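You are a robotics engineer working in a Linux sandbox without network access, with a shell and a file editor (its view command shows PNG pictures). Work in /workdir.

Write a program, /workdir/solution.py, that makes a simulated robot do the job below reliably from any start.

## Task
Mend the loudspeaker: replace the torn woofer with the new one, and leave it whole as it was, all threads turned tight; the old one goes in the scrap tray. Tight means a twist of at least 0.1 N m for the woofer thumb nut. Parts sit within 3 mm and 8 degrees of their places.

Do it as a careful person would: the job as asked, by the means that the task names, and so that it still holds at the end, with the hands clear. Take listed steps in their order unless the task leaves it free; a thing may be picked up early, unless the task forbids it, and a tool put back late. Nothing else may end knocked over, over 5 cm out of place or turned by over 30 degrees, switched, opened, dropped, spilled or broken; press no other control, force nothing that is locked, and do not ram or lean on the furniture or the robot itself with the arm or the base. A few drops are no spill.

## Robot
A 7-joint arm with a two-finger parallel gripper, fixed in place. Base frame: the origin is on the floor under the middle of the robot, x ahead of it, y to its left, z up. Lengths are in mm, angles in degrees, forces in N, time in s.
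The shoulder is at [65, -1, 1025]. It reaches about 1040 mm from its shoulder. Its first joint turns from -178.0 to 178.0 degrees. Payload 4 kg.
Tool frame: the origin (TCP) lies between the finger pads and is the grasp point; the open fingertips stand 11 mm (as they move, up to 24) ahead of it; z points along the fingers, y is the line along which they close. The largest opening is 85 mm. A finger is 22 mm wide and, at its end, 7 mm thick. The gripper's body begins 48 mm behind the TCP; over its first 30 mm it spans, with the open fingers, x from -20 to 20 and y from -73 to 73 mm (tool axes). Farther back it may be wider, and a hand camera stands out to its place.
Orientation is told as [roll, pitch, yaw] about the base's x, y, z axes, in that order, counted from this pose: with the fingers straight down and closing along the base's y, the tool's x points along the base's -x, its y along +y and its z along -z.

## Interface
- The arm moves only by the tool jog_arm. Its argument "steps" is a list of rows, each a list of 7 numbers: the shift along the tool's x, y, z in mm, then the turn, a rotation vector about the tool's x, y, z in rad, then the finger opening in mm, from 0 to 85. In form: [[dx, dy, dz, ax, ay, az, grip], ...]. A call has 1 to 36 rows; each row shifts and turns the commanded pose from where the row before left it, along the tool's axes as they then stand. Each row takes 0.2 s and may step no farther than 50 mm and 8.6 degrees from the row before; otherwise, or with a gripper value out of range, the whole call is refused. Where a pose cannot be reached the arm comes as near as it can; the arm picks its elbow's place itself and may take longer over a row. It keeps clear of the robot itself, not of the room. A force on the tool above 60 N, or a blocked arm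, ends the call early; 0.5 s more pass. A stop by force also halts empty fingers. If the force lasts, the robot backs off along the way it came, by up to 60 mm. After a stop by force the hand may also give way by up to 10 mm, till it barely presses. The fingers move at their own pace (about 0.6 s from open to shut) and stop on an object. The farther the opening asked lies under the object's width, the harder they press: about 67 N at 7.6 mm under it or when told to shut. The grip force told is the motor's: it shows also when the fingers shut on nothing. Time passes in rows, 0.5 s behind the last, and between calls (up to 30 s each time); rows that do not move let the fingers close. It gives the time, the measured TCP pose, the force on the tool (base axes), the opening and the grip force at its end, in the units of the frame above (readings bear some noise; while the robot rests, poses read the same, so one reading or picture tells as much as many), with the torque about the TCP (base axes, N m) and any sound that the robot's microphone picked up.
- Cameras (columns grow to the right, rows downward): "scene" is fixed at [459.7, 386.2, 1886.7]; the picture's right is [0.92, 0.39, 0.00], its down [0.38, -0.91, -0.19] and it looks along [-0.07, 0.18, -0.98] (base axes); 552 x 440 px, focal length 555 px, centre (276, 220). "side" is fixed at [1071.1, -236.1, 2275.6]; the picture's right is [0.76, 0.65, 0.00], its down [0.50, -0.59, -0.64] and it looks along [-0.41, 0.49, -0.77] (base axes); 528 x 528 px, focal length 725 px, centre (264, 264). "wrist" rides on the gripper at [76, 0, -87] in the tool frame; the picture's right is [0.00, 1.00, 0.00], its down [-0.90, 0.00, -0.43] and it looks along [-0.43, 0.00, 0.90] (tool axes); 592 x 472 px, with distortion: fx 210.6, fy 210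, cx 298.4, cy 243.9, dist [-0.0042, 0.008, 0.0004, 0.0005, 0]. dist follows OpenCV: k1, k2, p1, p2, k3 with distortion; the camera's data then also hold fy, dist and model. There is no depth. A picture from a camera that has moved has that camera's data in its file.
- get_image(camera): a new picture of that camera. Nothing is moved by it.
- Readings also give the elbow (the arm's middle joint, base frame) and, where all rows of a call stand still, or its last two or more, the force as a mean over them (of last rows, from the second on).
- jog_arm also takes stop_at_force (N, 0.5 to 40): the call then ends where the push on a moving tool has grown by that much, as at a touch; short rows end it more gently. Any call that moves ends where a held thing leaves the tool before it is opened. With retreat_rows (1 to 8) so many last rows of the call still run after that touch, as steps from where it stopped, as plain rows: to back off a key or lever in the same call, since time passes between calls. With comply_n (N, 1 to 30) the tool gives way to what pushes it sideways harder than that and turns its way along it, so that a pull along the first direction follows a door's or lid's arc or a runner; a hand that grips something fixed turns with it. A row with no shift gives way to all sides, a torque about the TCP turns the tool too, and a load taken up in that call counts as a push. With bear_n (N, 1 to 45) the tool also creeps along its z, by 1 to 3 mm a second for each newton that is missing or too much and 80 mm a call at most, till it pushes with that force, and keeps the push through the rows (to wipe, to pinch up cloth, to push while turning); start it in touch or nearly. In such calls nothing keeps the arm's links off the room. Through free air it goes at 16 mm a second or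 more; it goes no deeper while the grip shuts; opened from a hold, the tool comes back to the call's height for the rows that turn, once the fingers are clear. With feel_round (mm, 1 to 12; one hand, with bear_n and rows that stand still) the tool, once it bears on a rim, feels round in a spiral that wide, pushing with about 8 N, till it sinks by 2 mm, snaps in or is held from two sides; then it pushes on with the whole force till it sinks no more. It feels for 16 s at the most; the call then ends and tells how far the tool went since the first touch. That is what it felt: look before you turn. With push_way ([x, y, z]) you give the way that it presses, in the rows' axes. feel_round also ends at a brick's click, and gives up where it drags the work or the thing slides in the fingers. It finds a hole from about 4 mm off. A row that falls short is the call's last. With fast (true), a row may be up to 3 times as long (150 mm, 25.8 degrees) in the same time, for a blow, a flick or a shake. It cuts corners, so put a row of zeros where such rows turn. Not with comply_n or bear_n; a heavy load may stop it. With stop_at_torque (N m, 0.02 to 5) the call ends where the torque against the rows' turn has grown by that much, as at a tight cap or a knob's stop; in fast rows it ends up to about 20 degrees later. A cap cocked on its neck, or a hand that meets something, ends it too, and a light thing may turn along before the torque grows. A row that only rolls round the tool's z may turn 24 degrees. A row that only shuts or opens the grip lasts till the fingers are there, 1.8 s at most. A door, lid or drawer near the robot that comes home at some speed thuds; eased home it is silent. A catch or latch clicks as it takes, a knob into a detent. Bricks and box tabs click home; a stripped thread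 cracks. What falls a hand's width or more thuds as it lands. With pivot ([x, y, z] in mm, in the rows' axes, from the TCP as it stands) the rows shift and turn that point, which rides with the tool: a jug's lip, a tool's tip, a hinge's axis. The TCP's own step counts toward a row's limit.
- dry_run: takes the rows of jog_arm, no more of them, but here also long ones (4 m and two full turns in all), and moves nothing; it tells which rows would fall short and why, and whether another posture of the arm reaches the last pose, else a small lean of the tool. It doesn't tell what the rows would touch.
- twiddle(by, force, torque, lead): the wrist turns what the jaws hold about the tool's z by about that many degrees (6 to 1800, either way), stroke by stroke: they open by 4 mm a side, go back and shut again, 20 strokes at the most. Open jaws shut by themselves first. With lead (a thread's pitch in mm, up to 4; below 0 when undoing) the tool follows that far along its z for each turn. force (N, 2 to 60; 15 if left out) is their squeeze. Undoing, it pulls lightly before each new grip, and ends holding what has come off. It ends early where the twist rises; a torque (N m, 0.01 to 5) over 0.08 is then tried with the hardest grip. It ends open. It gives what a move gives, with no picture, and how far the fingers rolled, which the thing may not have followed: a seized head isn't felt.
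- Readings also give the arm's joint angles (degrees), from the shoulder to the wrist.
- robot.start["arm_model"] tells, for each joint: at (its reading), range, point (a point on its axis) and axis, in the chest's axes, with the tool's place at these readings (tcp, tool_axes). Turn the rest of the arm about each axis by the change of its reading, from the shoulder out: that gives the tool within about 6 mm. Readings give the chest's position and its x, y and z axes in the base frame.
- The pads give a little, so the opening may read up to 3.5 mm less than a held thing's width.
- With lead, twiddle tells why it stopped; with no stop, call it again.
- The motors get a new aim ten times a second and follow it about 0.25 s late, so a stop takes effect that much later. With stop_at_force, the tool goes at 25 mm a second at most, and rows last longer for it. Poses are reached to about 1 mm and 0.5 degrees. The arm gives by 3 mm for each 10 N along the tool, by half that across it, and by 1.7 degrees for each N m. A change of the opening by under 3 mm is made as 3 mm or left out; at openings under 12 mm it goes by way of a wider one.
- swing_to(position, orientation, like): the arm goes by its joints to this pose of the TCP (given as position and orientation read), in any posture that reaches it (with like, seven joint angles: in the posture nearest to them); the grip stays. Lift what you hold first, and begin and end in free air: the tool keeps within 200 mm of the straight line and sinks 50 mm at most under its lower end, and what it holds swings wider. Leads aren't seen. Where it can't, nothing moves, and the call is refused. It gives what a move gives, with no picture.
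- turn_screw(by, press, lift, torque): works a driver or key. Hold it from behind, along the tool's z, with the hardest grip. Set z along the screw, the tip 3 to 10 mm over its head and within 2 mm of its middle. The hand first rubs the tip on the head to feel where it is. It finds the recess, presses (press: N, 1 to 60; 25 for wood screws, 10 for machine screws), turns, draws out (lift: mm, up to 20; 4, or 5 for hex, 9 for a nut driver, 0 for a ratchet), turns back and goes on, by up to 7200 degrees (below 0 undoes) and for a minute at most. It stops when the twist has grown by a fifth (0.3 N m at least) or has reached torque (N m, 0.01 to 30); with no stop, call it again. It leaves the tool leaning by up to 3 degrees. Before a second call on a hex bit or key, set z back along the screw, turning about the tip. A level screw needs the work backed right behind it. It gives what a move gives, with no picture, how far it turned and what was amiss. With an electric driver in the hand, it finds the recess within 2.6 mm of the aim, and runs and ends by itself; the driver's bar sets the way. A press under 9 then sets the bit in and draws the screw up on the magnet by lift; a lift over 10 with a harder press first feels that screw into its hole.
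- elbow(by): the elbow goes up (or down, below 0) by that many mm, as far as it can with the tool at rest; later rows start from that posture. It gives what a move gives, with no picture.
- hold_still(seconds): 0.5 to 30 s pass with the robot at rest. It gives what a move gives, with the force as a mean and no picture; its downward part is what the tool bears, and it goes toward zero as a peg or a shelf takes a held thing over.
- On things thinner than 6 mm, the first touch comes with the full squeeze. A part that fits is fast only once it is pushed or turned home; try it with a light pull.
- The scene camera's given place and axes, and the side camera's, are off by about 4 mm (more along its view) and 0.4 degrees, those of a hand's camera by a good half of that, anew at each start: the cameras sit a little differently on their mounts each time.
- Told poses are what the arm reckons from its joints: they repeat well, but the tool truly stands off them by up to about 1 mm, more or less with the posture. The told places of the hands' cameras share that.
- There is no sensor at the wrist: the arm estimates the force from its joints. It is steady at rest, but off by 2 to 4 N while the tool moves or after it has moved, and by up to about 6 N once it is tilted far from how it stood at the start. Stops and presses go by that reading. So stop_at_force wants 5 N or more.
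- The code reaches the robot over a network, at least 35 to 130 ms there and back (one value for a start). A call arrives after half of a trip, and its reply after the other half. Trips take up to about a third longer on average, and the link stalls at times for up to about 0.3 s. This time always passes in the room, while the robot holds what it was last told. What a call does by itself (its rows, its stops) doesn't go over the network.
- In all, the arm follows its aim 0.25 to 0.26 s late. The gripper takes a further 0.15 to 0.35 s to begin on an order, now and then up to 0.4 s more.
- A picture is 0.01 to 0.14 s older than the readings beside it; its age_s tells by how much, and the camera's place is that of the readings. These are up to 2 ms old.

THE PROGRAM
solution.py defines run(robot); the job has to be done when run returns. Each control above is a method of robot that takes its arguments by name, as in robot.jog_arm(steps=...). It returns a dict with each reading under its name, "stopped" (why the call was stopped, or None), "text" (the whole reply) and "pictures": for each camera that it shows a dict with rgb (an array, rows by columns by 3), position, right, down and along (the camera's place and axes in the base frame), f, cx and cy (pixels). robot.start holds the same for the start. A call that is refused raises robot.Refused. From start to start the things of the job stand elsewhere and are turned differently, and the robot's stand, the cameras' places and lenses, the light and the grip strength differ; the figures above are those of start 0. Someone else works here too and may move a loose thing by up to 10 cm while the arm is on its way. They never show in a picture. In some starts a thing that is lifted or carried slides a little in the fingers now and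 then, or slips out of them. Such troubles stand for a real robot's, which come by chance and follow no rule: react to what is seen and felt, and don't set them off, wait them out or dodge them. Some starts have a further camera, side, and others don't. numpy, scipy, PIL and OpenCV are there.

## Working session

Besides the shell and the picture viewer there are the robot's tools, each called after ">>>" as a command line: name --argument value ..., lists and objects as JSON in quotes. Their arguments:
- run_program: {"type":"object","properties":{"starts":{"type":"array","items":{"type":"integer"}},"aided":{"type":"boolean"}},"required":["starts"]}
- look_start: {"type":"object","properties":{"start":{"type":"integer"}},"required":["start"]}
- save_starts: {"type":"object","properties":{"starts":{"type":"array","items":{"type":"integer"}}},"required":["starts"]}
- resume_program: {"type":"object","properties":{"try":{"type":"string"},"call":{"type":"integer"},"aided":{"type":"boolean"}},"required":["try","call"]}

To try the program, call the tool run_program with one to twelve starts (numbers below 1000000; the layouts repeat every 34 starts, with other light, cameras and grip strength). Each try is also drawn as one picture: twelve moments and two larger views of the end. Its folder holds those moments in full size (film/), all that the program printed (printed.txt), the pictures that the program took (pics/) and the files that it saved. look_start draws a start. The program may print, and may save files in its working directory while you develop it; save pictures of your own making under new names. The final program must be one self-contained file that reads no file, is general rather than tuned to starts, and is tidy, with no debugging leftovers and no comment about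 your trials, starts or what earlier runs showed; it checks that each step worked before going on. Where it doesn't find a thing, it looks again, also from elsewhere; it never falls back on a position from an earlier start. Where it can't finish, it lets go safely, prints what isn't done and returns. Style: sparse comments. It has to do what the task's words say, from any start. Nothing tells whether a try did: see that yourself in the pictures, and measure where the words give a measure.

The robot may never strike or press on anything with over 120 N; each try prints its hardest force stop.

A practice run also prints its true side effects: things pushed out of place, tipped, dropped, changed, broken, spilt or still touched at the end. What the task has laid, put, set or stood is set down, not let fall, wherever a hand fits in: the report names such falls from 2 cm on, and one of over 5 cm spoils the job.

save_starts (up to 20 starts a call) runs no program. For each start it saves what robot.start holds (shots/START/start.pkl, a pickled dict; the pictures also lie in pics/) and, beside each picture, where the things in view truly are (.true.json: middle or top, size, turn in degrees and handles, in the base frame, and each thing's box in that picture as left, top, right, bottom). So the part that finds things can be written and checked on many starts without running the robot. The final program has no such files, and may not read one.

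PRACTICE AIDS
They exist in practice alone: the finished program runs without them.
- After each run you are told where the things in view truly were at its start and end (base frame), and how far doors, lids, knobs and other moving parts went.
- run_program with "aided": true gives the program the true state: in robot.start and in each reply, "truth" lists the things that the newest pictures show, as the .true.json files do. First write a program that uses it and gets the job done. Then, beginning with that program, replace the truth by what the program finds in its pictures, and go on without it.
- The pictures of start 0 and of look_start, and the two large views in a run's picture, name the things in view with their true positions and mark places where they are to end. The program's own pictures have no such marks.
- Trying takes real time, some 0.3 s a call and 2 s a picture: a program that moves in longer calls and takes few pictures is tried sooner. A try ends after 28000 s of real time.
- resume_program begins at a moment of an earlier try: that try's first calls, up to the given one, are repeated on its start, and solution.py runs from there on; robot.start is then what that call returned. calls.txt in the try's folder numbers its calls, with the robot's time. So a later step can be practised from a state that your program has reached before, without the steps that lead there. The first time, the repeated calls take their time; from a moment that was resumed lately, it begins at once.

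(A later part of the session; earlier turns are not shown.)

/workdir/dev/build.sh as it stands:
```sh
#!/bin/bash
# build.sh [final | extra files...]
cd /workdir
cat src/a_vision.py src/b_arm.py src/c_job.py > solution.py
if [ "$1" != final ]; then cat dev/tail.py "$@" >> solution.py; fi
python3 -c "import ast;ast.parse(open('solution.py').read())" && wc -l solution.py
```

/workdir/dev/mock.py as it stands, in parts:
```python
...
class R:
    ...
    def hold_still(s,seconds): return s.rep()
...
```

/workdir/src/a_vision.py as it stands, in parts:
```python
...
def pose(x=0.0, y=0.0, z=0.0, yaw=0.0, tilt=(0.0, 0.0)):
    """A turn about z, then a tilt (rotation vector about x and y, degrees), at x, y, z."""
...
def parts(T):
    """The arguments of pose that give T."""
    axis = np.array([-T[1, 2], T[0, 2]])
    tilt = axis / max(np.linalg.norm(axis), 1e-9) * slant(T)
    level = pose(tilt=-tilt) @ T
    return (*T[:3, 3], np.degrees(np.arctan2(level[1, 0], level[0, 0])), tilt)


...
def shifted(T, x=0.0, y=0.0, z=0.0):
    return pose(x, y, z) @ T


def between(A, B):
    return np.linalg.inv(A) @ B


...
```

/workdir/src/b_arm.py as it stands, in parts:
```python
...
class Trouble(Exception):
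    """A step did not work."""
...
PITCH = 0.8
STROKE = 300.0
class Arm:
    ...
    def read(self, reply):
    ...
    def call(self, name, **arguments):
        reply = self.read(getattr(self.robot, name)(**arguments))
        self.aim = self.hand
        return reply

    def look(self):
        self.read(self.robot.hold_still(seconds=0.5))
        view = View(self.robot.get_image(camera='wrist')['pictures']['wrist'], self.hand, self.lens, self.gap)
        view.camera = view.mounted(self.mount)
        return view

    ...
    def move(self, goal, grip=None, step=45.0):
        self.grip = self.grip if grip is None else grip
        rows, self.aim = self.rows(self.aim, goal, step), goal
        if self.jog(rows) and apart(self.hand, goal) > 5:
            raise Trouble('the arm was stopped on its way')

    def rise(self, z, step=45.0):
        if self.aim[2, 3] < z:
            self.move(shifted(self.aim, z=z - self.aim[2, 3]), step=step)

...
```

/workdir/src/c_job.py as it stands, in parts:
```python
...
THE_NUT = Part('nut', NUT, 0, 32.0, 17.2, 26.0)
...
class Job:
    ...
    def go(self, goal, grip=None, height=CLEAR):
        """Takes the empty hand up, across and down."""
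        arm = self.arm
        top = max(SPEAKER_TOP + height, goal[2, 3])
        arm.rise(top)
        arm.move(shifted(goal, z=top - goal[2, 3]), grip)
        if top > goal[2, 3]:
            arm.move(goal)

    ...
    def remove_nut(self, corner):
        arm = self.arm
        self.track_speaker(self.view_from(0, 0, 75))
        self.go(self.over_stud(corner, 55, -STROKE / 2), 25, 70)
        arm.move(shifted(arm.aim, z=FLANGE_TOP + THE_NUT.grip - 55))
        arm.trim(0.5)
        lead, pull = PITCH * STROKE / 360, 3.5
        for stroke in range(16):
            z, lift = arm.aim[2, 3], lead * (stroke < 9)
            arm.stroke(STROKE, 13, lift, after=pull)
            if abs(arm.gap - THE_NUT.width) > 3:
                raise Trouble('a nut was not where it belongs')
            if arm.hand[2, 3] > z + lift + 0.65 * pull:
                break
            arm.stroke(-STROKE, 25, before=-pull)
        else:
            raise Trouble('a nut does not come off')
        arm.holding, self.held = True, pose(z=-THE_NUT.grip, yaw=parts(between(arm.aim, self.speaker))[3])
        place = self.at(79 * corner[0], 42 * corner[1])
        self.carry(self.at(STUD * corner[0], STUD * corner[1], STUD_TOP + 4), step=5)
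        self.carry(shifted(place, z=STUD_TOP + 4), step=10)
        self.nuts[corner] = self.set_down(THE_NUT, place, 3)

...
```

```bash
cd /workdir; ls runs/008_start8 | head -50; cat dev/lib.py
```

```text
calls.txt
end.pkl
end.png
f0.pkl
f0.png
f3.pkl
f3.png
f6.pkl
f6.png
film
film.png
g0.pkl
g0.png
h0.pkl
h0.png
h1.pkl
h1.png
h3.pkl
h3.png
h4.pkl
h4.png
h5.pkl
h5.png
h60.pkl
h60.png
h61.pkl
h61.png
h62.pkl
h62.png
h63.pkl
h63.png
h70.pkl
h70.png
h71.pkl
h71.png
h72.pkl
h72.png
h73.pkl
h73.png
h8.pkl
h8.png
log.txt
n0.pkl
n0.png
n1.pkl
n1.png
n2.pkl
n2.png
n3.pkl
n3.png
import sys, json, glob, pickle, time
import numpy as np, cv2
np.set_printoptions(suppress=True, precision=2, linewidth=170)
exec(open('/workdir/src/a_vision.py').read())
def wview(f, gap=85, mount=None):
    p = pickle.load(open(f, 'rb')); T = np.eye(4); T[:3,:3] = p['R']; T[:3,3] = p['tcp']
    H = T @ np.array([[0,1,0,0],[1,0,0,0],[0,0,-1,0],[0,0,0,1.]]); v = View(p, H, between(H, camera_pose(p)), gap); v.truth = p.get('truth'); v.rgb = p['rgb']
    if mount is not None: v.camera = v.mounted(mount)
    return v
def tr(v, name): return [t for t in v.truth if t['name'] == name]
def draw(v, items, s=2, crop=None):
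    im = np.clip(v.image[..., 0:1] + 0 * v.image, 0, 1)
    L, Y, R = cv2.split(v.image); b = L - 2 * Y / 3; rg = b + Y; im = np.dstack([b, rg - R / 2, rg + R / 2])
    im = (255 * np.clip(im, 0, 1) ** 1.3).astype(np.uint8); im[v.clear == 0, 0] = np.maximum(im[v.clear == 0, 0], 110)
    im = cv2.resize(im, None, fx=s, fy=s, interpolation=cv2.INTER_CUBIC)
    for (m, T), col in zip(items, [(0,255,0),(0,0,255),(255,255,0),(255,0,255)]*5):
        for p in v.project(outline(m, T, v.camera[:3,3])[0]):
            if np.abs(p).max() < 3000: cv2.circle(im, tuple(int(c) for c in (p + .5) * s), 1, col, -1)
    if crop: im = im[crop[1]*s:crop[3]*s, crop[0]*s:crop[2]*s]
    return im
def mont(f, ims, cols):
    h = max(i.shape[0] for i in ims); w = max(i.shape[1] for i in ims); W = np.zeros((h * -(-len(ims) // cols), w * cols, 3), np.uint8)
    for k, i in enumerate(ims): W[k//cols*h:k//cols*h+i.shape[0], k%cols*w:k%cols*w+i.shape[1]] = i
    cv2.imwrite(f, W)
def show(T): p = parts(T); return np.round([*p[:4], *p[4]], 2)

def rview(f):
    p = pickle.load(open(f, 'rb')); p['rgb'] = cv2.imdecode(p['jpg'], 1)[..., ::-1].copy()
    v = View(p, p['hand'], p['lens'], p['gap']) if 'dist' in p else View(p)
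    if v.hand is not None: v.camera = v.mounted(p['mount'])
    v.truth, v.rgb, v.speaker, v.mount = p['truth'], p['rgb'], p['speaker'], p['mount']
    return v
```

```bash
cd /workdir && ls dev; grep -n "left the tool" runs/008_start*/log.txt runs/007_start*/log.txt runs/00[3-6]*/log.txt | cut -c1-260; echo; grep -n -B7 "left the tool" runs/008_start8/log.txt | cut -c1-220 | head -30; grep -il twiddle runs/*/log.txt | head; 
```

```text
base.py
build.sh
cal1.py
fit0.py
lib.py
mock.py
mont.py
mount7.pkl
t_arm.py
t_coarse.py
t_fine.py
t_gdim.py
t_hand.py
tail.py
vis.py
x1.py
runs/008_start11/log.txt:68:go t 155.7 p [617.3, 193.0, 910.1] [0.1, 0.2, -135.6] F [-3.0, 0.6, 0.7] T [-0.02, -0.5, 0.01] gap 14.0 0.1 j7 6.5 ['stopped in row 1: the held thing left the tool; the commanded pose is now the measured one']
runs/008_start3/log.txt:10:go t 14.6 p [80.9, 461.8, 950.7] [0.2, 0.1, -90.4] F [-1.4, -2.0, 0.4] T [0.33, -0.32, 0.14] gap 0.0 32.9 j7 1.0 ['stopped in row 5: the held thing left the tool; the commanded pose is now the measured one']

runs/008_start1/log.txt
runs/008_start11/log.txt
runs/008_start13/log.txt
runs/008_start3/log.txt
runs/008_start5/log.txt
runs/008_start7/log.txt
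runs/008_start8/log.txt
runs/008_start9/log.txtgrep: runs/007_start*/log.txt: No such file or directory
grep: runs/00[3-6]*/log.txt: No such file or directory
```

```bash
cd /workdir && for s in 5 8 11; do echo == $s; sed -n '52,76p' runs/008_start$s/log.txt | cut -c1-170 | sed 's/T \[[^]]*\]//'; done | head -75; grep -h -i twiddle runs/008_start1/log.txt | cut -c1-400 | head -5
```

```text
== 5
back t 128.4 p [466.6, 144.3, 893.5] [-0.3, 0.0, 49.2] F [-0.5, -2.3, -0.2]  gap 25.2 0.0 j7 -100.4 
turn t 133.6 p [465.6, 145.0, 895.0] [0.2, 0.0, -10.6] F [-3.9, 0.8, -0.5]  gap 16.8 20.7 j7 98.4 
     [-23.9, 55.3, -82.0, 101.2, 56.6, 76.9, 98.4]
pull t 134.4 p [466.1, 144.6, 897.2] [0.2, 0.0, -10.6] F [-2.7, -0.3, -2.6]  gap 16.8 20.3 j7 98.6 
   truth [([393.0, 219.0, 872.0], -45.0, 0), ([467.0, 292.0, 872.0], -45.0, 0), ([468.0, 145.0, 881.0], 26.0, 3), ([540.0, 219.0, 872.0], -45.0, 0)]
go t 135.2 p [466.3, 143.5, 907.2] [-0.1, -0.1, -10.9] F [-0.5, -1.1, -0.6]  gap 16.8 20.6 j7 99.1 
   truth [([393.0, 219.0, 872.0], -45.0, 0), ([467.0, 292.0, 872.0], -45.0, 0), ([468.0, 143.0, 891.0], 26.0, 3), ([540.0, 219.0, 872.0], -45.0, 0)]
go t 137.8 p [467.3, 144.6, 907.5] [-0.1, -0.2, -85.6] F [-2.1, -1.2, -1.1]  gap 16.8 20.1 j7 35.6 
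go t 139.8 p [510.9, 85.7, 907.1] [-0.1, -0.2, -135.2] F [0.4, -1.4, -2.1]  gap 16.8 20.5 j7 3.6 
   truth [([393.0, 219.0, 872.0], -45.0, 0), ([467.0, 292.0, 872.0], -45.0, 0), ([510.0, 85.0, 891.0], -98.0, 3), ([540.0, 219.0, 872.0], -45.0, 0)]
go t 141.6 p [511.2, 86.1, 885.5] [-0.1, -0.2, -135.1] F [0.9, -1.5, 0.1]  gap 16.8 20.6 j7 2.5 ['stopped in row 1: the force on the tool changed by as
fingers t 142.8 p [511.2, 86.1, 885.5] [-0.1, -0.2, -135.1] F [1.0, -1.7, -0.3]  gap 27.1 0.1 j7 2.5 
go t 143.5 p [511.7, 86.6, 925.9] [0.4, 0.1, -135.1] F [0.2, -2.3, 0.0]  gap 27.1 0.1 j7 4.9 
   truth [([393.0, 219.0, 872.0], -45.0, 0), ([467.0, 292.0, 872.0], -45.0, 0), ([511.0, 85.0, 869.0], -98.0, 0), ([540.0, 219.0, 872.0], -45.0, 0)]
go t 144.3 p [511.2, 87.4, 890.3] [0.3, 0.0, -135.1] F [0.3, -1.0, -0.5]  gap 27.1 0.1 j7 2.9 
fingers t 145.7 p [511.6, 87.1, 890.6] [0.3, 0.0, -135.1] F [-0.3, -0.2, -0.9]  gap 17.2 16.7 j7 2.9 
go t 146.4 p [511.1, 86.9, 910.2] [0.3, 0.0, -135.1] F [-0.3, -2.3, -1.2]  gap 17.2 16.8 j7 4.3 
   truth [([393.0, 219.0, 872.0], -45.0, 0), ([467.0, 292.0, 872.0], -45.0, 0), ([510.0, 86.0, 889.0], -99.0, 0), ([540.0, 219.0, 872.0], -45.0, 0)]
go t 147.4 p [463.8, 144.6, 909.8] [0.5, 0.0, -135.1] F [0.4, -3.5, -1.1]  gap 17.2 16.4 j7 -5.4 
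   truth [([393.0, 219.0, 872.0], -45.0, 0), ([467.0, 292.0, 872.0], -45.0, 0), ([463.0, 143.0, 888.0], -99.0, 0), ([540.0, 219.0, 872.0], -45.0, 0)]
go t 148.6 p [464.3, 144.3, 904.9] [0.3, 0.0, -135.1] F [0.9, -2.4, -1.2]  gap 17.2 16.4 j7 -5.4 ['stopped in row 1: the force on the tool changed by 
   truth [([393.0, 219.0, 872.0], -45.0, 0), ([467.0, 292.0, 872.0], -45.0, 0), ([463.0, 143.0, 884.0], -99.0, 0), ([540.0, 219.0, 872.0], -45.0, 0)]
OFFSET 2.5 [ -1.09  -2.73 904.9 ]
go t 149.9 p [464.4, 144.4, 910.3] [0.3, 0.0, -135.1] F [-0.6, -0.2, -2.2]  gap 17.2 21.1 j7 -5.0 
go t 150.7 p [465.4, 146.8, 910.3] [-0.1, -0.3, -135.1] F [-0.4, -1.8, -2.1]  gap 17.2 21.1 j7 -4.8 
== 8
back t 128.7 p [467.2, 215.2, 892.8] [0.0, -0.3, 58.4] F [-0.1, -0.4, 0.0]  gap 25.4 0.1 j7 -103.8 
turn t 134.3 p [465.8, 215.9, 893.9] [0.2, 0.3, -1.4] F [-4.6, 2.8, 2.6]  gap 17.2 16.7 j7 102.2 
     [-12.6, 57.0, -80.1, 95.3, 57.1, 78.7, 102.2]
pull t 135.0 p [466.1, 216.1, 896.0] [0.0, 0.3, -1.4] F [-4.4, 2.1, -0.4]  gap 17.2 17.1 j7 102.4 
   truth [([393.0, 289.0, 872.0], -45.0, 0), ([467.0, 363.0, 872.0], -45.0, 0), ([468.0, 216.0, 881.0], 36.0, 1), ([540.0, 290.0, 872.0], -45.0, 0)]
go t 136.0 p [466.6, 215.8, 906.5] [-0.1, 0.2, -1.8] F [1.8, -0.4, -0.4]  gap 17.2 17.2 j7 102.7 
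   truth [([393.0, 289.0, 872.0], -45.0, 0), ([467.0, 363.0, 872.0], -45.0, 0), ([468.0, 215.0, 891.0], 36.0, 1), ([540.0, 290.0, 872.0], -45.0, 0)]
go t 138.7 p [468.3, 216.0, 906.6] [0.2, 0.0, -77.0] F [-1.1, -0.3, 0.0]  gap 17.2 17.0 j7 37.0 
go t 141.0 p [512.3, 157.2, 906.6] [0.3, 0.2, -135.2] F [0.0, 0.6, -0.2]  gap 17.2 17.3 j7 -3.3 
   truth [([393.0, 289.0, 872.0], -45.0, 0), ([467.0, 363.0, 872.0], -45.0, 0), ([512.0, 156.0, 891.0], -98.0, 1), ([540.0, 290.0, 872.0], -45.0, 0)]
go t 142.9 p [512.1, 156.9, 884.3] [0.2, 0.2, -135.1] F [0.4, -0.8, 3.4]  gap 17.2 17.0 j7 -4.3 ['stopped in row 1: the force on the tool changed by 
fingers t 143.9 p [512.1, 156.9, 884.2] [0.2, 0.2, -135.1] F [0.7, -1.1, 3.3]  gap 27.3 0.0 j7 -4.3 
go t 144.8 p [510.8, 157.9, 925.6] [0.3, 0.2, -135.1] F [0.0, 0.6, -0.7]  gap 27.3 0.0 j7 -1.8 
   truth [([393.0, 289.0, 872.0], -45.0, 0), ([467.0, 363.0, 872.0], -45.0, 0), ([511.0, 156.0, 869.0], -98.0, 0), ([540.0, 290.0, 872.0], -45.0, 0)]
go t 145.6 p [511.3, 158.1, 890.5] [0.2, 0.1, -135.1] F [0.3, -0.3, 2.6]  gap 27.3 0.1 j7 -3.5 
fingers t 146.6 p [511.3, 157.9, 890.6] [0.2, 0.1, -135.1] F [0.6, -0.1, 2.4]  gap 17.2 18.0 j7 -3.5 
go t 147.4 p [512.0, 158.3, 910.3] [0.2, 0.2, -135.1] F [-0.7, 0.0, -0.9]  gap 17.2 18.1 j7 -2.3 
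   truth [([393.0, 289.0, 872.0], -45.0, 0), ([467.0, 363.0, 872.0], -45.0, 0), ([511.0, 157.0, 889.0], -99.0, 0), ([540.0, 290.0, 872.0], -45.0, 0)]
go t 148.4 p [468.2, 213.9, 909.9] [0.1, 0.2, -135.2] F [1.0, -0.2, 2.0]  gap 17.2 17.5 j7 -11.5 
   truth [([393.0, 289.0, 872.0], -45.0, 0), ([467.0, 363.0, 872.0], -45.0, 0), ([467.0, 213.0, 888.0], -99.0, 0), ([540.0, 290.0, 872.0], -45.0, 0)]
go t 149.6 p [468.1, 214.4, 905.0] [0.0, 0.2, -135.2] F [0.9, -0.4, 3.4]  gap 17.2 17.5 j7 -11.6 ['stopped in row 1: the force on the tool changed by
   truth [([393.0, 289.0, 872.0], -45.0, 0), ([467.0, 363.0, 872.0], -45.0, 0), ([467.0, 213.0, 884.0], -99.0, 0), ([540.0, 290.0, 872.0], -45.0, 0)]
OFFSET 2.5 [  2.24  -0.68 905.  ]
go t 150.5 p [468.1, 214.3, 910.7] [0.0, 0.2, -135.2] F [0.9, -0.9, 1.0]  gap 17.2 17.4 j7 -11.2 
go t 151.2 p [465.7, 215.2, 910.3] [0.0, 0.2, -135.2] F [1.9, -0.5, 1.5]  gap 17.2 17.0 j7 -11.5 
== 11
back t 135.7 p [572.6, 253.6, 893.9] [-0.2, -0.3, 57.0] F [-2.2, 0.4, -0.1]  gap 25.2 0.1 j7 -112.9 
turn t 141.7 p [573.1, 252.2, 893.2] [0.2, -0.1, -3.2] F [0.7, -0.2, 0.0]  gap 17.6 21.0 j7 117.2 
     [-1.6, 59.3, -66.9, 70.5, 53.1, 81.3, 117.2]
pull t 142.5 p [572.8, 252.6, 896.4] [0.2, -0.2, -3.2] F [1.2, -0.3, -0.2]  gap 17.6 21.1 j7 117.3 
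   truth [([499.0, 326.0, 872.0], -45.0, 0), ([573.0, 399.0, 872.0], -45.0, 0), ([572.0, 253.0, 880.0], 80.0, 1), ([646.0, 326.0, 872.0], -45.0, 0)]
go t 144.0 p [573.5, 253.1, 906.7] [0.3, -0.1, -3.2] F [-1.1, 1.5, 0.0]  gap 17.6 20.7 j7 118.0 
   truth [([499.0, 326.0, 872.0], -45.0, 0), ([573.0, 399.0, 872.0], -45.0, 0), ([573.0, 253.0, 891.0], 80.0, 1), ([646.0, 326.0, 872.0], -45.0, 0)]
go t 146.7 p [573.3, 251.9, 906.4] [-0.1, -0.1, -77.8] F [-1.4, 1.5, 0.8]  gap 17.6 20.9 j7 50.2 
go t 148.8 p [618.5, 192.9, 906.1] [0.0, -0.2, -134.7] F [0.6, 0.3, 0.2]  gap 17.6 20.6 j7 7.5 
   truth [([499.0, 326.0, 872.0], -45.0, 0), ([573.0, 399.0, 872.0], -45.0, 0), ([618.0, 193.0, 890.0], -51.0, 1), ([646.0, 326.0, 872.0], -45.0, 0)]
go t 150.7 p [618.0, 192.9, 884.9] [0.1, -0.3, -134.5] F [-1.4, 0.2, 2.4]  gap 17.6 20.2 j7 6.3 ['stopped in row 1: the force on the tool changed by 
fingers t 151.8 p [618.0, 192.9, 884.9] [0.1, -0.3, -135.0] F [-1.2, 0.1, 1.9]  gap 26.3 0.1 j7 5.9 
go t 152.6 p [617.4, 192.9, 925.3] [0.0, 0.2, -135.0] F [-1.4, 0.3, 0.9]  gap 26.3 0.1 j7 7.3 
   truth [([499.0, 326.0, 872.0], -45.0, 0), ([573.0, 399.0, 872.0], -45.0, 0), ([618.0, 193.0, 869.0], -52.0, 0), ([646.0, 326.0, 872.0], -45.0, 0)]
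go t 153.4 p [617.1, 193.2, 891.7] [0.1, 0.1, -135.0] F [-2.1, 0.0, 2.1]  gap 26.6 0.0 j7 6.3 
fingers t 154.5 p [617.1, 193.0, 891.3] [0.1, 0.1, -135.5] F [-1.9, 0.1, 2.2]  gap 18.0 16.8 j7 5.9 
go t 155.7 p [617.3, 193.0, 910.1] [0.1, 0.2, -135.6] F [-3.0, 0.6, 0.7]  gap 14.0 0.1 j7 6.5 ['stopped in row 1: the held thing left the tool; the c
   truth [([499.0, 326.0, 872.0], -45.0, 0), ([573.0, 399.0, 872.0], -45.0, 0), ([605.0, 204.0, 867.0], -88.0, 74), ([646.0, 326.0, 872.0], -45.0, 0)]
go t 156.7 p [574.9, 251.5, 910.2] [0.2, 0.1, -135.2] F [-0.9, 0.2, 2.4]  gap 14.0 0.0 j7 -0.8 
   truth [([499.0, 326.0, 872.0], -45.0, 0), ([573.0, 399.0, 872.0], -45.0, 0), ([605.0, 204.0, 867.0], -88.0, 74), ([646.0, 326.0, 872.0], -45.0, 0)]
go t 158.0 p [575.5, 251.9, 893.8] [0.0, 0.1, -135.2] F [-0.7, 0.2, 2.7]  gap 14.0 0.1 j7 -1.0 
   truth [([499.0, 326.0, 872.0], -45.0, 0), ([573.0, 399.0, 872.0], -45.0, 0), ([605.0, 204.0, 867.0], -88.0, 74), ([646.0, 326.0, 872.0], -45.0, 0)]
twiddle t 199.0 p [277.0, 533.0, 893.3] [0.0, -0.4, 90.1] F [-0.1, -0.7, -0.2] T [0.15, 0.19, -0.08] gap 26.5 0.0 j7 -147.2 ['fingers rolled: 360.0', 'strokes: 3']
twiddle t 230.2 p [276.9, 533.6, 892.5] [-0.5, -0.4, 90.0] F [-0.6, -1.1, -0.4] T [0.25, -0.02, 0.07] gap 26.5 0.1 j7 -147.0 ['fingers rolled: 360.0', 'strokes: 3']
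twiddle t 261.1 p [276.9, 532.7, 891.9] [-0.7, 0.1, 89.6] F [1.7, 1.0, 0.4] T [-0.1, 0.3, 0.12] gap 26.5 0.1 j7 -147.3 ['fingers rolled: 360.0', 'strokes: 3']
twiddle t 293.0 p [277.0, 532.8, 891.4] [-0.7, 0.2, 89.2] F [-1.0, 0.0, -1.1] T [-0.05, -0.03, -0.03] gap 26.5 0.1 j7 -147.5 ['fingers rolled: 360.0', 'strokes: 3']
twiddle t 323.9 p [277.1, 533.0, 890.6] [-0.3, 0.5, 89.4] F [0.2, -0.3, 0.1] T [0.06, 0.18, 0.07] gap 26.0 0.1 j7 -147.1 ['fingers rolled: 360.0', 'strokes: 3']
```

```bash
cd /workdir && python3 - <<'E'
import re
p='src/c_job.py'; s=open(p).read()
old=s[s.index("        lead, pull = PITCH * STROKE / 360, 3.5"):s.index("        else:\n            raise Trouble('a nut does not come off')")]
new='''        z, lead, pull = arm.aim[2, 3], PITCH * STROKE / 360, 3.5
        for stroke in range(16):
            start, lift = arm.hand[2, 3], lead * (stroke < 9)
            arm.stroke(STROKE, 13, lift, after=pull)
            if abs(arm.gap - THE_NUT.width) > 3:
                raise Trouble('a nut was not where it belongs')
            if arm.hand[2, 3] - start > lift + 0.55 * pull:
                break
            arm.stroke(-STROKE, 25, z - start, before=-pull)
            z += lift
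'''
s=s.replace(old,new)
s=s.replace("        if top > goal[2, 3]:\n            arm.move(goal)","        if top > goal[2, 3] + 1:\n            arm.move(goal)")
s=s.replace("        arm.holding, self.held = True, pose(z=-THE_NUT.grip, yaw=parts(between(arm.aim, self.speaker))[3])","        arm.aim = shifted(arm.aim, z=arm.hand[2, 3] - arm.aim[2, 3])\n        arm.holding, self.held = True, pose(z=-THE_NUT.grip, yaw=parts(between(arm.aim, self.speaker))[3])")
open(p,'w').write(s)
p='src/b_arm.py'; s=open(p).read()
s=s.replace("        self.read(self.robot.hold_still(seconds=0.5))\n        view","        self.call('hold_still', seconds=0.5)\n        view")
s=s.replace("        if self.aim[2, 3] < z:","        if self.aim[2, 3] < z - 1:")
open(p,'w').write(s)
E
dev/build.sh && cat dev/mock.py | head -60 && timeout 500 python3 dev/mock.py 2>&1 | tail -5
```

```text
814 solution.py
import pickle,numpy as np,os,json,sys
os.makedirs('/tmp/mock',exist_ok=True); os.chdir('/tmp/mock')
for f in os.listdir('.'): os.remove(f)
G={}; exec(open('/workdir/solution.py').read(),G); pose,FLIP,Rotation=G['pose'],G['FLIP'],G['Rotation']
S=pickle.load(open('/workdir/shots/0/start.pkl','rb')); TR=json.load(open('/workdir/shots/0/pics/000_scene.true.json'))['things']
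class Refused(Exception): pass
class R:
    start=S; Refused=Refused
    def __init__(s): s.H=pose(*S['position'],90); s.gap=85; s.t=0
    def rep(s,text=''):
        s.t+=1; e=Rotation.from_matrix((s.H@pose(yaw=-90))[:3,:3]).as_euler('xyz',degrees=True); az=np.degrees(np.arctan2(s.H[1,3],s.H[0,3]-60))
        return dict(position=list(s.H[:3,3]),orientation=list(e),force=[0,0,0],ft_torque=[0,0,0],finger_gap=s.gap,finger_force=0,time_s=s.t,text=text,stopped=None,**{'joint angles':[0]*6+[round(G['wrap'](180-az+e[2]),1)]})
    def jog_arm(s,steps,**k):
        assert 1<=len(steps)<=36; json.dumps(steps); json.dumps(k); f=3 if k.get('fast') else 1
        for r in steps:
            assert np.linalg.norm(r[:3])<=50*f and np.degrees(np.linalg.norm(r[3:6]))<=8.6*f and 0<=r[6]<=85,r
            D=np.eye(4); D[:3,3]=r[:3]; D[:3,:3]=Rotation.from_rotvec(r[3:6]).as_matrix(); s.H=s.H@FLIP@D@FLIP
            w=17.2 if r[6]>0 else 8 if abs(s.H[2,3]-904)<3 or s.H[2,3]<810 else 22
            if r[6]>=w: s.gap=r[6]
            elif s.gap>23 or r[6]>0: s.gap=w
        return s.rep('heard: snap' if 'bear_n' in k else '')
    def swing_to(s,position,orientation,like): json.dumps([position,orientation,like]); s.H=pose(*position,orientation[2]+90); return s.rep()
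    def hold_still(s,seconds): return s.rep()
    def twiddle(s,**k): json.dumps(k); return s.rep('stopped: the twist at the wrist rose to the torque asked for')
    def dry_run(s,steps): json.dumps(steps); return dict(text='all rows can be reached',stopped=None)
    def get_image(s,camera): return dict(pictures={camera:S['pictures'][camera]},text='',stopped=None,truth=TR)
real=dict(fit=G.get('_fit0',G['fit']),search=G['search'])
def fit(views,model,start,*a,**k):
    r=real['fit'](views,model,start,*a,**{**k,**({'mount':k['mount'].copy()} if 'mount' in k else {})}); return r if views[0].hand is None else (start,.9)
def search(views,model,turns,places,*a,**k):
    r=real['search'](views,model,turns,places,*a,**k); return r if views[0].hand is None else [G['shifted'](turns[len(turns)//2-1],*np.mean(places,0))]
G['_fit0' if '_fit0' in G else 'fit']=fit; G['search']=search
G['run'](R())
The loudspeaker is mended.
```

>>> run_program --starts '[20,21,22,23,24,25]' --aided true

```text
start 20: the program ran to its end; ended at 540 s after 167 calls; force stops 0; side effects: none; picture: runs/014_start20/film.png
truly, at the start (base frame, mm): new woofer middle [27.0, 548.0, 790.0], turned 38.0 degrees; woofer thumb nut middle [223.0, 483.0, 872.0], turned 0.0 degrees; woofer thumb nut middle [223.0, 587.0, 872.0], turned 0.0 degrees; woofer thumb nut middle [327.0, 483.0, 872.0], turned 0.0 degrees; woofer thumb nut middle [327.0, 587.0, 872.0], turned 0.0 degrees; speaker guard middle [275.0, 535.0, 878.0], turned 0.0 degrees; torn woofer middle [275.0, 535.0, 840.0], turned 0.0 degrees; scrap tray top [580.0, 550.0, 763.0], turned 0.0 degrees
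truly, at the end (base frame, mm): new woofer middle [28.0, 548.0, 790.0], turned 38.0 degrees; woofer thumb nut middle [196.0, 492.0, 869.0], turned -126.0 degrees; woofer thumb nut middle [197.0, 577.0, 869.0], turned 167.0 degrees; woofer thumb nut middle [355.0, 493.0, 869.0], turned -126.0 degrees; woofer thumb nut middle [355.0, 577.0, 869.0], turned 176.0 degrees; speaker guard middle [-170.0, 483.0, 774.0], turned 0.0 degrees; torn woofer middle [276.0, 535.0, 840.0], turned 0.0 degrees; scrap tray top [581.0, 550.0, 763.0], turned 0.0 degrees; scrap tray middle [581.0, 550.0, 771.0], turned 0.0 degrees; speaker leaflet middle [625.0, 728.0, 893.0], turned 0.0 degrees; loudspeaker middle [316.0, 535.0, 816.0], turned 0.0 degrees; repair board middle [291.0, 515.0, 754.0], turned 0.0 degrees
truly, parts that move: heavy stapler lever turns from 0 (shut) to 32 (open) degrees: -0 at the start, -0 to -0 on the way, -0 at the end; label printer print key slides from 0 (shut) to 3 (open) mm: -0 at the start, -0 to -0 on the way, -0 at the end; postal scale tare key slides from 0 (shut) to 3 (open) mm: -0 at the start, -0 to -0 on the way, -0 at the end; postal scale power key slides from 0 (shut) to 3 (open) mm: -0 at the start, -0 to -0 on the way, -0 at the end
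Stopped: the arm was stopped on its way. Not done: scrapping the old woofer, fitting the new woofer, tightening nut 1, tightening nut 2, tightening nut 3, tightening nut 4, fitting the guard

start 21: the program ran to its end; ended at 583 s after 172 calls; force stops 0; side effects: none; picture: runs/014_start21/film.png
truly, at the start (base frame, mm): new woofer middle [365.0, 424.0, 790.0], turned -71.0 degrees; woofer thumb nut middle [499.0, 325.0, 872.0], turned -45.0 degrees; woofer thumb nut middle [573.0, 399.0, 872.0], turned -45.0 degrees; woofer thumb nut middle [573.0, 252.0, 872.0], turned -45.0 degrees; woofer thumb nut middle [646.0, 325.0, 872.0], turned -45.0 degrees; speaker guard middle [573.0, 325.0, 878.0], turned -45.0 degrees; torn woofer middle [573.0, 325.0, 840.0], turned -45.0 degrees; scrap tray top [799.0, 120.0, 763.0], turned -45.0 degrees
truly, at the end (base frame, mm): new woofer middle [365.0, 424.0, 790.0], turned -71.0 degrees; woofer thumb nut middle [487.0, 352.0, 869.0], turned 57.0 degrees; woofer thumb nut middle [546.0, 411.0, 869.0], turned 16.0 degrees; woofer thumb nut middle [599.0, 240.0, 869.0], turned 18.0 degrees; woofer thumb nut middle [658.0, 299.0, 869.0], turned 121.0 degrees; speaker guard middle [241.0, 578.0, 774.0], turned -45.0 degrees; torn woofer middle [573.0, 326.0, 840.0], turned -45.0 degrees; scrap tray top [799.0, 120.0, 763.0], turned -45.0 degrees; scrap tray middle [799.0, 120.0, 771.0], turned -45.0 degrees; speaker leaflet middle [957.0, 215.0, 893.0], turned -45.0 degrees; loudspeaker middle [601.0, 297.0, 816.0], turned -45.0 degrees; repair board middle [569.0, 301.0, 754.0], turned -45.0 degrees
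truly, parts that move: heavy stapler lever turns from 0 (shut) to 32 (open) degrees: -0 at the start, -0 to -0 on the way, -0 at the end; postal scale tare key slides from 0 (shut) to 3 (open) mm: -0 at the start, -0 to -0 on the way, -0 at the end; postal scale power key slides from 0 (shut) to 3 (open) mm: -0 at the start, -0 to -0 on the way, -0 at the end
Stopped: the arm was stopped on its way. Not done: scrapping the old woofer, fitting the new woofer, tightening nut 1, tightening nut 2, tightening nut 3, tightening nut 4, fitting the guard

start 22: the program ran to its end; ended at 1439 s after 421 calls; force stops 0; side effects: none; picture: runs/014_start22/film.png
truly, at the start (base frame, mm): new woofer middle [10.0, 427.0, 790.0], turned 118.0 degrees; woofer thumb nut middle [173.0, 433.0, 872.0], turned 0.0 degrees; woofer thumb nut middle [173.0, 537.0, 872.0], turned 0.0 degrees; woofer thumb nut middle [277.0, 433.0, 872.0], turned 0.0 degrees; woofer thumb nut middle [277.0, 537.0, 872.0], turned 0.0 degrees; speaker guard middle [225.0, 485.0, 878.0], turned 0.0 degrees; torn woofer middle [225.0, 485.0, 840.0], turned 0.0 degrees; scrap tray top [530.0, 500.0, 763.0], turned 0.0 degrees; label cassette middle [-120.0, 670.0, 774.0], turned 0.0 degrees
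truly, at the end (base frame, mm): new woofer middle [226.0, 485.0, 840.0], turned 90.0 degrees; woofer thumb nut middle [173.0, 433.0, 872.0], turned -98.0 degrees; woofer thumb nut middle [173.0, 537.0, 872.0], turned -82.0 degrees; woofer thumb nut middle [277.0, 433.0, 872.0], turned -82.0 degrees; woofer thumb nut middle [277.0, 537.0, 872.0], turned -2.0 degrees; speaker guard middle [225.0, 485.0, 878.0], turned 0.0 degrees; torn woofer middle [531.0, 504.0, 794.0], turned 0.0 degrees; scrap tray top [530.0, 500.0, 763.0], turned 0.0 degrees; loudspeaker middle [265.0, 485.0, 816.0], turned 0.0 degrees; repair board middle [240.0, 465.0, 754.0], turned 0.0 degrees; scrap tray middle [530.0, 500.0, 771.0], turned 0.0 degrees; pencil middle [25.0, 690.0, 753.0], turned 0.0 degrees; pencil middle [1.0, 690.0, 753.0], turned 0.0 degrees; pencil middle [-23.0, 690.0, 753.0], turned 0.0 degrees; pencil middle [-47.0, 690.0, 753.0], turned 0.0 degrees; heavy stapler lever middle [165.0, 887.0, 954.0], turned to -0.0 degrees (shut 0.0, open 32.0)
truly, parts that move: heavy stapler lever turns from 0 (shut) to 32 (open) degrees: -0 at the start, -0 to -0 on the way, -0 at the end; postal scale tare key slides from 0 (shut) to 3 (open) mm: -0 at the start, -0 to -0 on the way, -0 at the end; label printer print key slides from 0 (shut) to 3 (open) mm: -0 at the start, -0 to -0 on the way, -0 at the end; adding machine power key slides from 0 (shut) to 3 (open) mm: -0 at the start, -0 to -0 on the way, -0 at the end; hole punch chad tray slides from 0 (shut) to 120 (open) mm: 0 at the start, 0 to 0 on the way, 0 at the end; hole punch lever turns from 0 (shut) to 34 (open) degrees: -0 at the start, -0 to -0 on the way, -0 at the end
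The loudspeaker is mended.

start 23: the program ran to its end; ended at 1402 s after 432 calls; force stops 0; side effects: none; picture: runs/014_start23/film.png
truly, at the start (base frame, mm): new woofer middle [87.0, 522.0, 790.0], turned -61.0 degrees; woofer thumb nut middle [273.0, 483.0, 872.0], turned 0.0 degrees; woofer thumb nut middle [273.0, 587.0, 872.0], turned 0.0 degrees; woofer thumb nut middle [377.0, 483.0, 872.0], turned 0.0 degrees; woofer thumb nut middle [377.0, 587.0, 872.0], turned 0.0 degrees; speaker guard middle [325.0, 535.0, 878.0], turned 0.0 degrees; torn woofer middle [325.0, 535.0, 840.0], turned 0.0 degrees; scrap tray top [630.0, 550.0, 763.0], turned 0.0 degrees
truly, at the end (base frame, mm): new woofer middle [326.0, 535.0, 840.0], turned -90.0 degrees; woofer thumb nut middle [274.0, 483.0, 872.0], turned -80.0 degrees; woofer thumb nut middle [274.0, 587.0, 872.0], turned -5.0 degrees; woofer thumb nut middle [378.0, 483.0, 872.0], turned -82.0 degrees; woofer thumb nut middle [378.0, 587.0, 872.0], turned 6.0 degrees; speaker guard middle [326.0, 535.0, 878.0], turned 0.0 degrees; torn woofer middle [631.0, 552.0, 794.0], turned 0.0 degrees; scrap tray top [630.0, 550.0, 763.0], turned 0.0 degrees; loudspeaker middle [366.0, 535.0, 816.0], turned 0.0 degrees; repair board middle [340.0, 515.0, 754.0], turned 0.0 degrees; scrap tray middle [630.0, 550.0, 771.0], turned 0.0 degrees; pencil middle [125.0, 740.0, 753.0], turned 0.0 degrees; pencil middle [101.0, 740.0, 753.0], turned 0.0 degrees; pencil middle [77.0, 740.0, 753.0], turned 0.0 degrees; pencil middle [53.0, 740.0, 753.0], turned 0.0 degrees; speaker leaflet middle [675.0, 728.0, 893.0], turned 0.0 degrees
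truly, parts that move: heavy stapler lever turns from 0 (shut) to 32 (open) degrees: -0 at the start, -0 to -0 on the way, -0 at the end; postal scale tare key slides from 0 (shut) to 3 (open) mm: -0 at the start, -0 to -0 on the way, -0 at the end; adding machine three key slides from 0 (shut) to 3 (open) mm: -0 at the start, -0 to -0 on the way, -0 at the end; adding machine four key slides from 0 (shut) to 3 (open) mm: -0 at the start, -0 to -0 on the way, -0 at the end; adding machine plus key slides from 0 (shut) to 3 (open) mm: -0 at the start, -0 to -0 on the way, -0 at the end; adding machine five key slides from 0 (shut) to 3 (open) mm: -0 at the start, -0 to -0 on the way, -0 at the end; hole punch lever turns from 0 (shut) to 34 (open) degrees: -0 at the start, -0 to -0 on the way, -0 at the end
The loudspeaker is mended.

start 24: the program ran to its end; ended at 1479 s after 414 calls; force stops 0; side effects: none; picture: runs/014_start24/film.png
truly, at the start (base frame, mm): new woofer middle [416.0, 463.0, 790.0], turned 154.0 degrees; woofer thumb nut middle [464.0, 290.0, 872.0], turned -45.0 degrees; woofer thumb nut middle [537.0, 364.0, 872.0], turned -45.0 degrees; woofer thumb nut middle [537.0, 216.0, 872.0], turned -45.0 degrees; woofer thumb nut middle [611.0, 290.0, 872.0], turned -45.0 degrees; speaker guard middle [537.0, 290.0, 878.0], turned -45.0 degrees; torn woofer middle [537.0, 290.0, 840.0], turned -45.0 degrees; scrap tray top [764.0, 85.0, 763.0], turned -45.0 degrees
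truly, at the end (base frame, mm): new woofer middle [540.0, 290.0, 840.0], turned 135.0 degrees; woofer thumb nut middle [466.0, 290.0, 872.0], turned -57.0 degrees; woofer thumb nut middle [539.0, 363.0, 872.0], turned -45.0 degrees; woofer thumb nut middle [539.0, 216.0, 872.0], turned -53.0 degrees; woofer thumb nut middle [613.0, 290.0, 872.0], turned -34.0 degrees; speaker guard middle [539.0, 290.0, 878.0], turned -45.0 degrees; torn woofer middle [764.0, 85.0, 794.0], turned -45.0 degrees; scrap tray top [764.0, 85.0, 763.0], turned -45.0 degrees; loudspeaker middle [567.0, 262.0, 816.0], turned -45.0 degrees; repair board middle [535.0, 265.0, 754.0], turned -45.0 degrees; scrap tray middle [764.0, 85.0, 771.0], turned -45.0 degrees; pencil middle [541.0, 576.0, 753.0], turned -45.0 degrees; pencil middle [524.0, 593.0, 753.0], turned -45.0 degrees; pencil middle [507.0, 610.0, 753.0], turned -45.0 degrees; pencil middle [490.0, 627.0, 753.0], turned -45.0 degrees; speaker leaflet middle [922.0, 179.0, 893.0], turned -45.0 degrees
truly, parts that move: heavy stapler lever turns from 0 (shut) to 32 (open) degrees: -0 at the start, -0 to -0 on the way, -0 at the end; postal scale tare key slides from 0 (shut) to 3 (open) mm: -0 at the start, -0 to -0 on the way, -0 at the end; postal scale power key slides from 0 (shut) to 3 (open) mm: -0 at the start, -0 to -0 on the way, -0 at the end; adding machine power key slides from 0 (shut) to 3 (open) mm: -0 at the start, -0 to -0 on the way, -0 at the end; hole punch chad tray slides from 0 (shut) to 120 (open) mm: 0 at the start, 0 to 0 on the way, 0 at the end; label printer print key slides from 0 (shut) to 3 (open) mm: -0 at the start, -0 to -0 on the way, -0 at the end; hole punch lever turns from 0 (shut) to 34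 (open) degrees: -0 at the start, -0 to -0 on the way, -0 at the end
The loudspeaker is mended.

start 25: the program ran to its end; ended at 1501 s after 401 calls; force stops 0; side effects: none; picture: runs/014_start25/film.png
truly, at the start (base frame, mm): new woofer middle [293.0, 354.0, 790.0], turned 97.0 degrees; woofer thumb nut middle [428.0, 255.0, 872.0], turned -45.0 degrees; woofer thumb nut middle [502.0, 328.0, 872.0], turned -45.0 degrees; woofer thumb nut middle [502.0, 181.0, 872.0], turned -45.0 degrees; woofer thumb nut middle [576.0, 255.0, 872.0], turned -45.0 degrees; speaker guard middle [502.0, 255.0, 878.0], turned -45.0 degrees; torn woofer middle [502.0, 255.0, 840.0], turned -45.0 degrees; scrap tray top [728.0, 50.0, 763.0], turned -45.0 degrees; loudspeaker middle [530.0, 226.0, 816.0], turned -45.0 degrees; repair board middle [498.0, 230.0, 754.0], turned -45.0 degrees
truly, at the end (base frame, mm): new woofer middle [503.0, 256.0, 840.0], turned 135.0 degrees; woofer thumb nut middle [429.0, 255.0, 872.0], turned -133.0 degrees; woofer thumb nut middle [502.0, 329.0, 872.0], turned -124.0 degrees; woofer thumb nut middle [502.0, 182.0, 872.0], turned -133.0 degrees; woofer thumb nut middle [576.0, 255.0, 872.0], turned -40.0 degrees; speaker guard middle [502.0, 255.0, 878.0], turned -45.0 degrees; torn woofer middle [727.0, 48.0, 794.0], turned -45.0 degrees; scrap tray top [728.0, 50.0, 763.0], turned -45.0 degrees; loudspeaker middle [530.0, 227.0, 816.0], turned -45.0 degrees; repair board middle [499.0, 230.0, 754.0], turned -45.0 degrees; scrap tray middle [728.0, 50.0, 771.0], turned -45.0 degrees; pencil middle [506.0, 541.0, 753.0], turned -45.0 degrees; pencil middle [489.0, 558.0, 753.0], turned -45.0 degrees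; pencil middle [472.0, 575.0, 753.0], turned -45.0 degrees; pencil middle [455.0, 592.0, 753.0], turned -45.0 degrees; heavy stapler lever middle [744.0, 581.0, 954.0], turned to -0.0 degrees (shut 0.0, open 32.0)
truly, parts that move: heavy stapler lever turns from 0 (shut) to 32 (open) degrees: -0 at the start, -0 to -0 on the way, -0 at the end; label printer print key slides from 0 (shut) to 3 (open) mm: -0 at the start, -0 to -0 on the way, -0 at the end; postal scale tare key slides from 0 (shut) to 3 (open) mm: -0 at the start, -0 to -0 on the way, -0 at the end; adding machine plus key slides from 0 (shut) to 3 (open) mm: -0 at the start, -0 to -0 on the way, -0 at the end; adding machine six key slides from 0 (shut) to 3 (open) mm: -0 at the start, -0 to -0 on the way, -0 at the end; adding machine minus key slides from 0 (shut) to 3 (open) mm: -0 at the start, -0 to -0 on the way, -0 at the end; adding machine nine key slides from 0 (shut) to 3 (open) mm: -0 at the start, -0 to -0 on the way, -0 at the end; hole punch lever turns from 0 (shut) to 34 (open) degrees: -0 at the start, -0 to -0 on the way, -0 at the end
The loudspeaker is mended.
```

```bash
cd /workdir; for s in 20 21; do echo == $s; sed -n '/> scrap_woofer/,$p' runs/014_start$s/log.txt | grep -v truth | cut -c1-260; done
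```

```text
== 20
> scrap_woofer  #165
  #166 jog 1  t536 (79.3 -42.4 93.9 y142.9 t0.2,-0.1) F [1.1, -2.2, -1.1] Tz 0.03 gap 26.4 0.2 j7 144.2 
  #167 jog 18  t540 (272.7 -36.7 94.7 y4.0 t0.1,-0.3) F [-1.6, -2.7, 0.8] Tz 0.02 gap 84.7 0.0 j7 47.2 ['out of reach, approached as far as the arm can: row 18 (row 18: joint 4 at its end (1 is at the shoulder); short by 7.0 mm and 4.0 degrees)']
!  find Trouble the arm was stopped on its way
!  scrap_woofer Trouble the arm was stopped on its way
== 21
> scrap_woofer  #170
  #171 jog 1  t579 (78.9 -42.0 95.1 y150.3 t0.3,-0.1) F [0.2, 0.5, 0.3] Tz -0.08 gap 26.4 0.1 j7 141.5 
  #172 jog 18  t583 (280.3 -33.3 94.5 y2.8 t-0.1,-0.4) F [0.3, 0.0, 3.6] Tz -0.04 gap 85.2 0.1 j7 37.7 ['out of reach, approached as far as the arm can: row 18 (row 18: joint 4 at its end (1 is at the shoulder); short by 5.0 mm and 3.0 degrees)']
!  find Trouble the arm was stopped on its way
!  scrap_woofer Trouble the arm was stopped on its way
```

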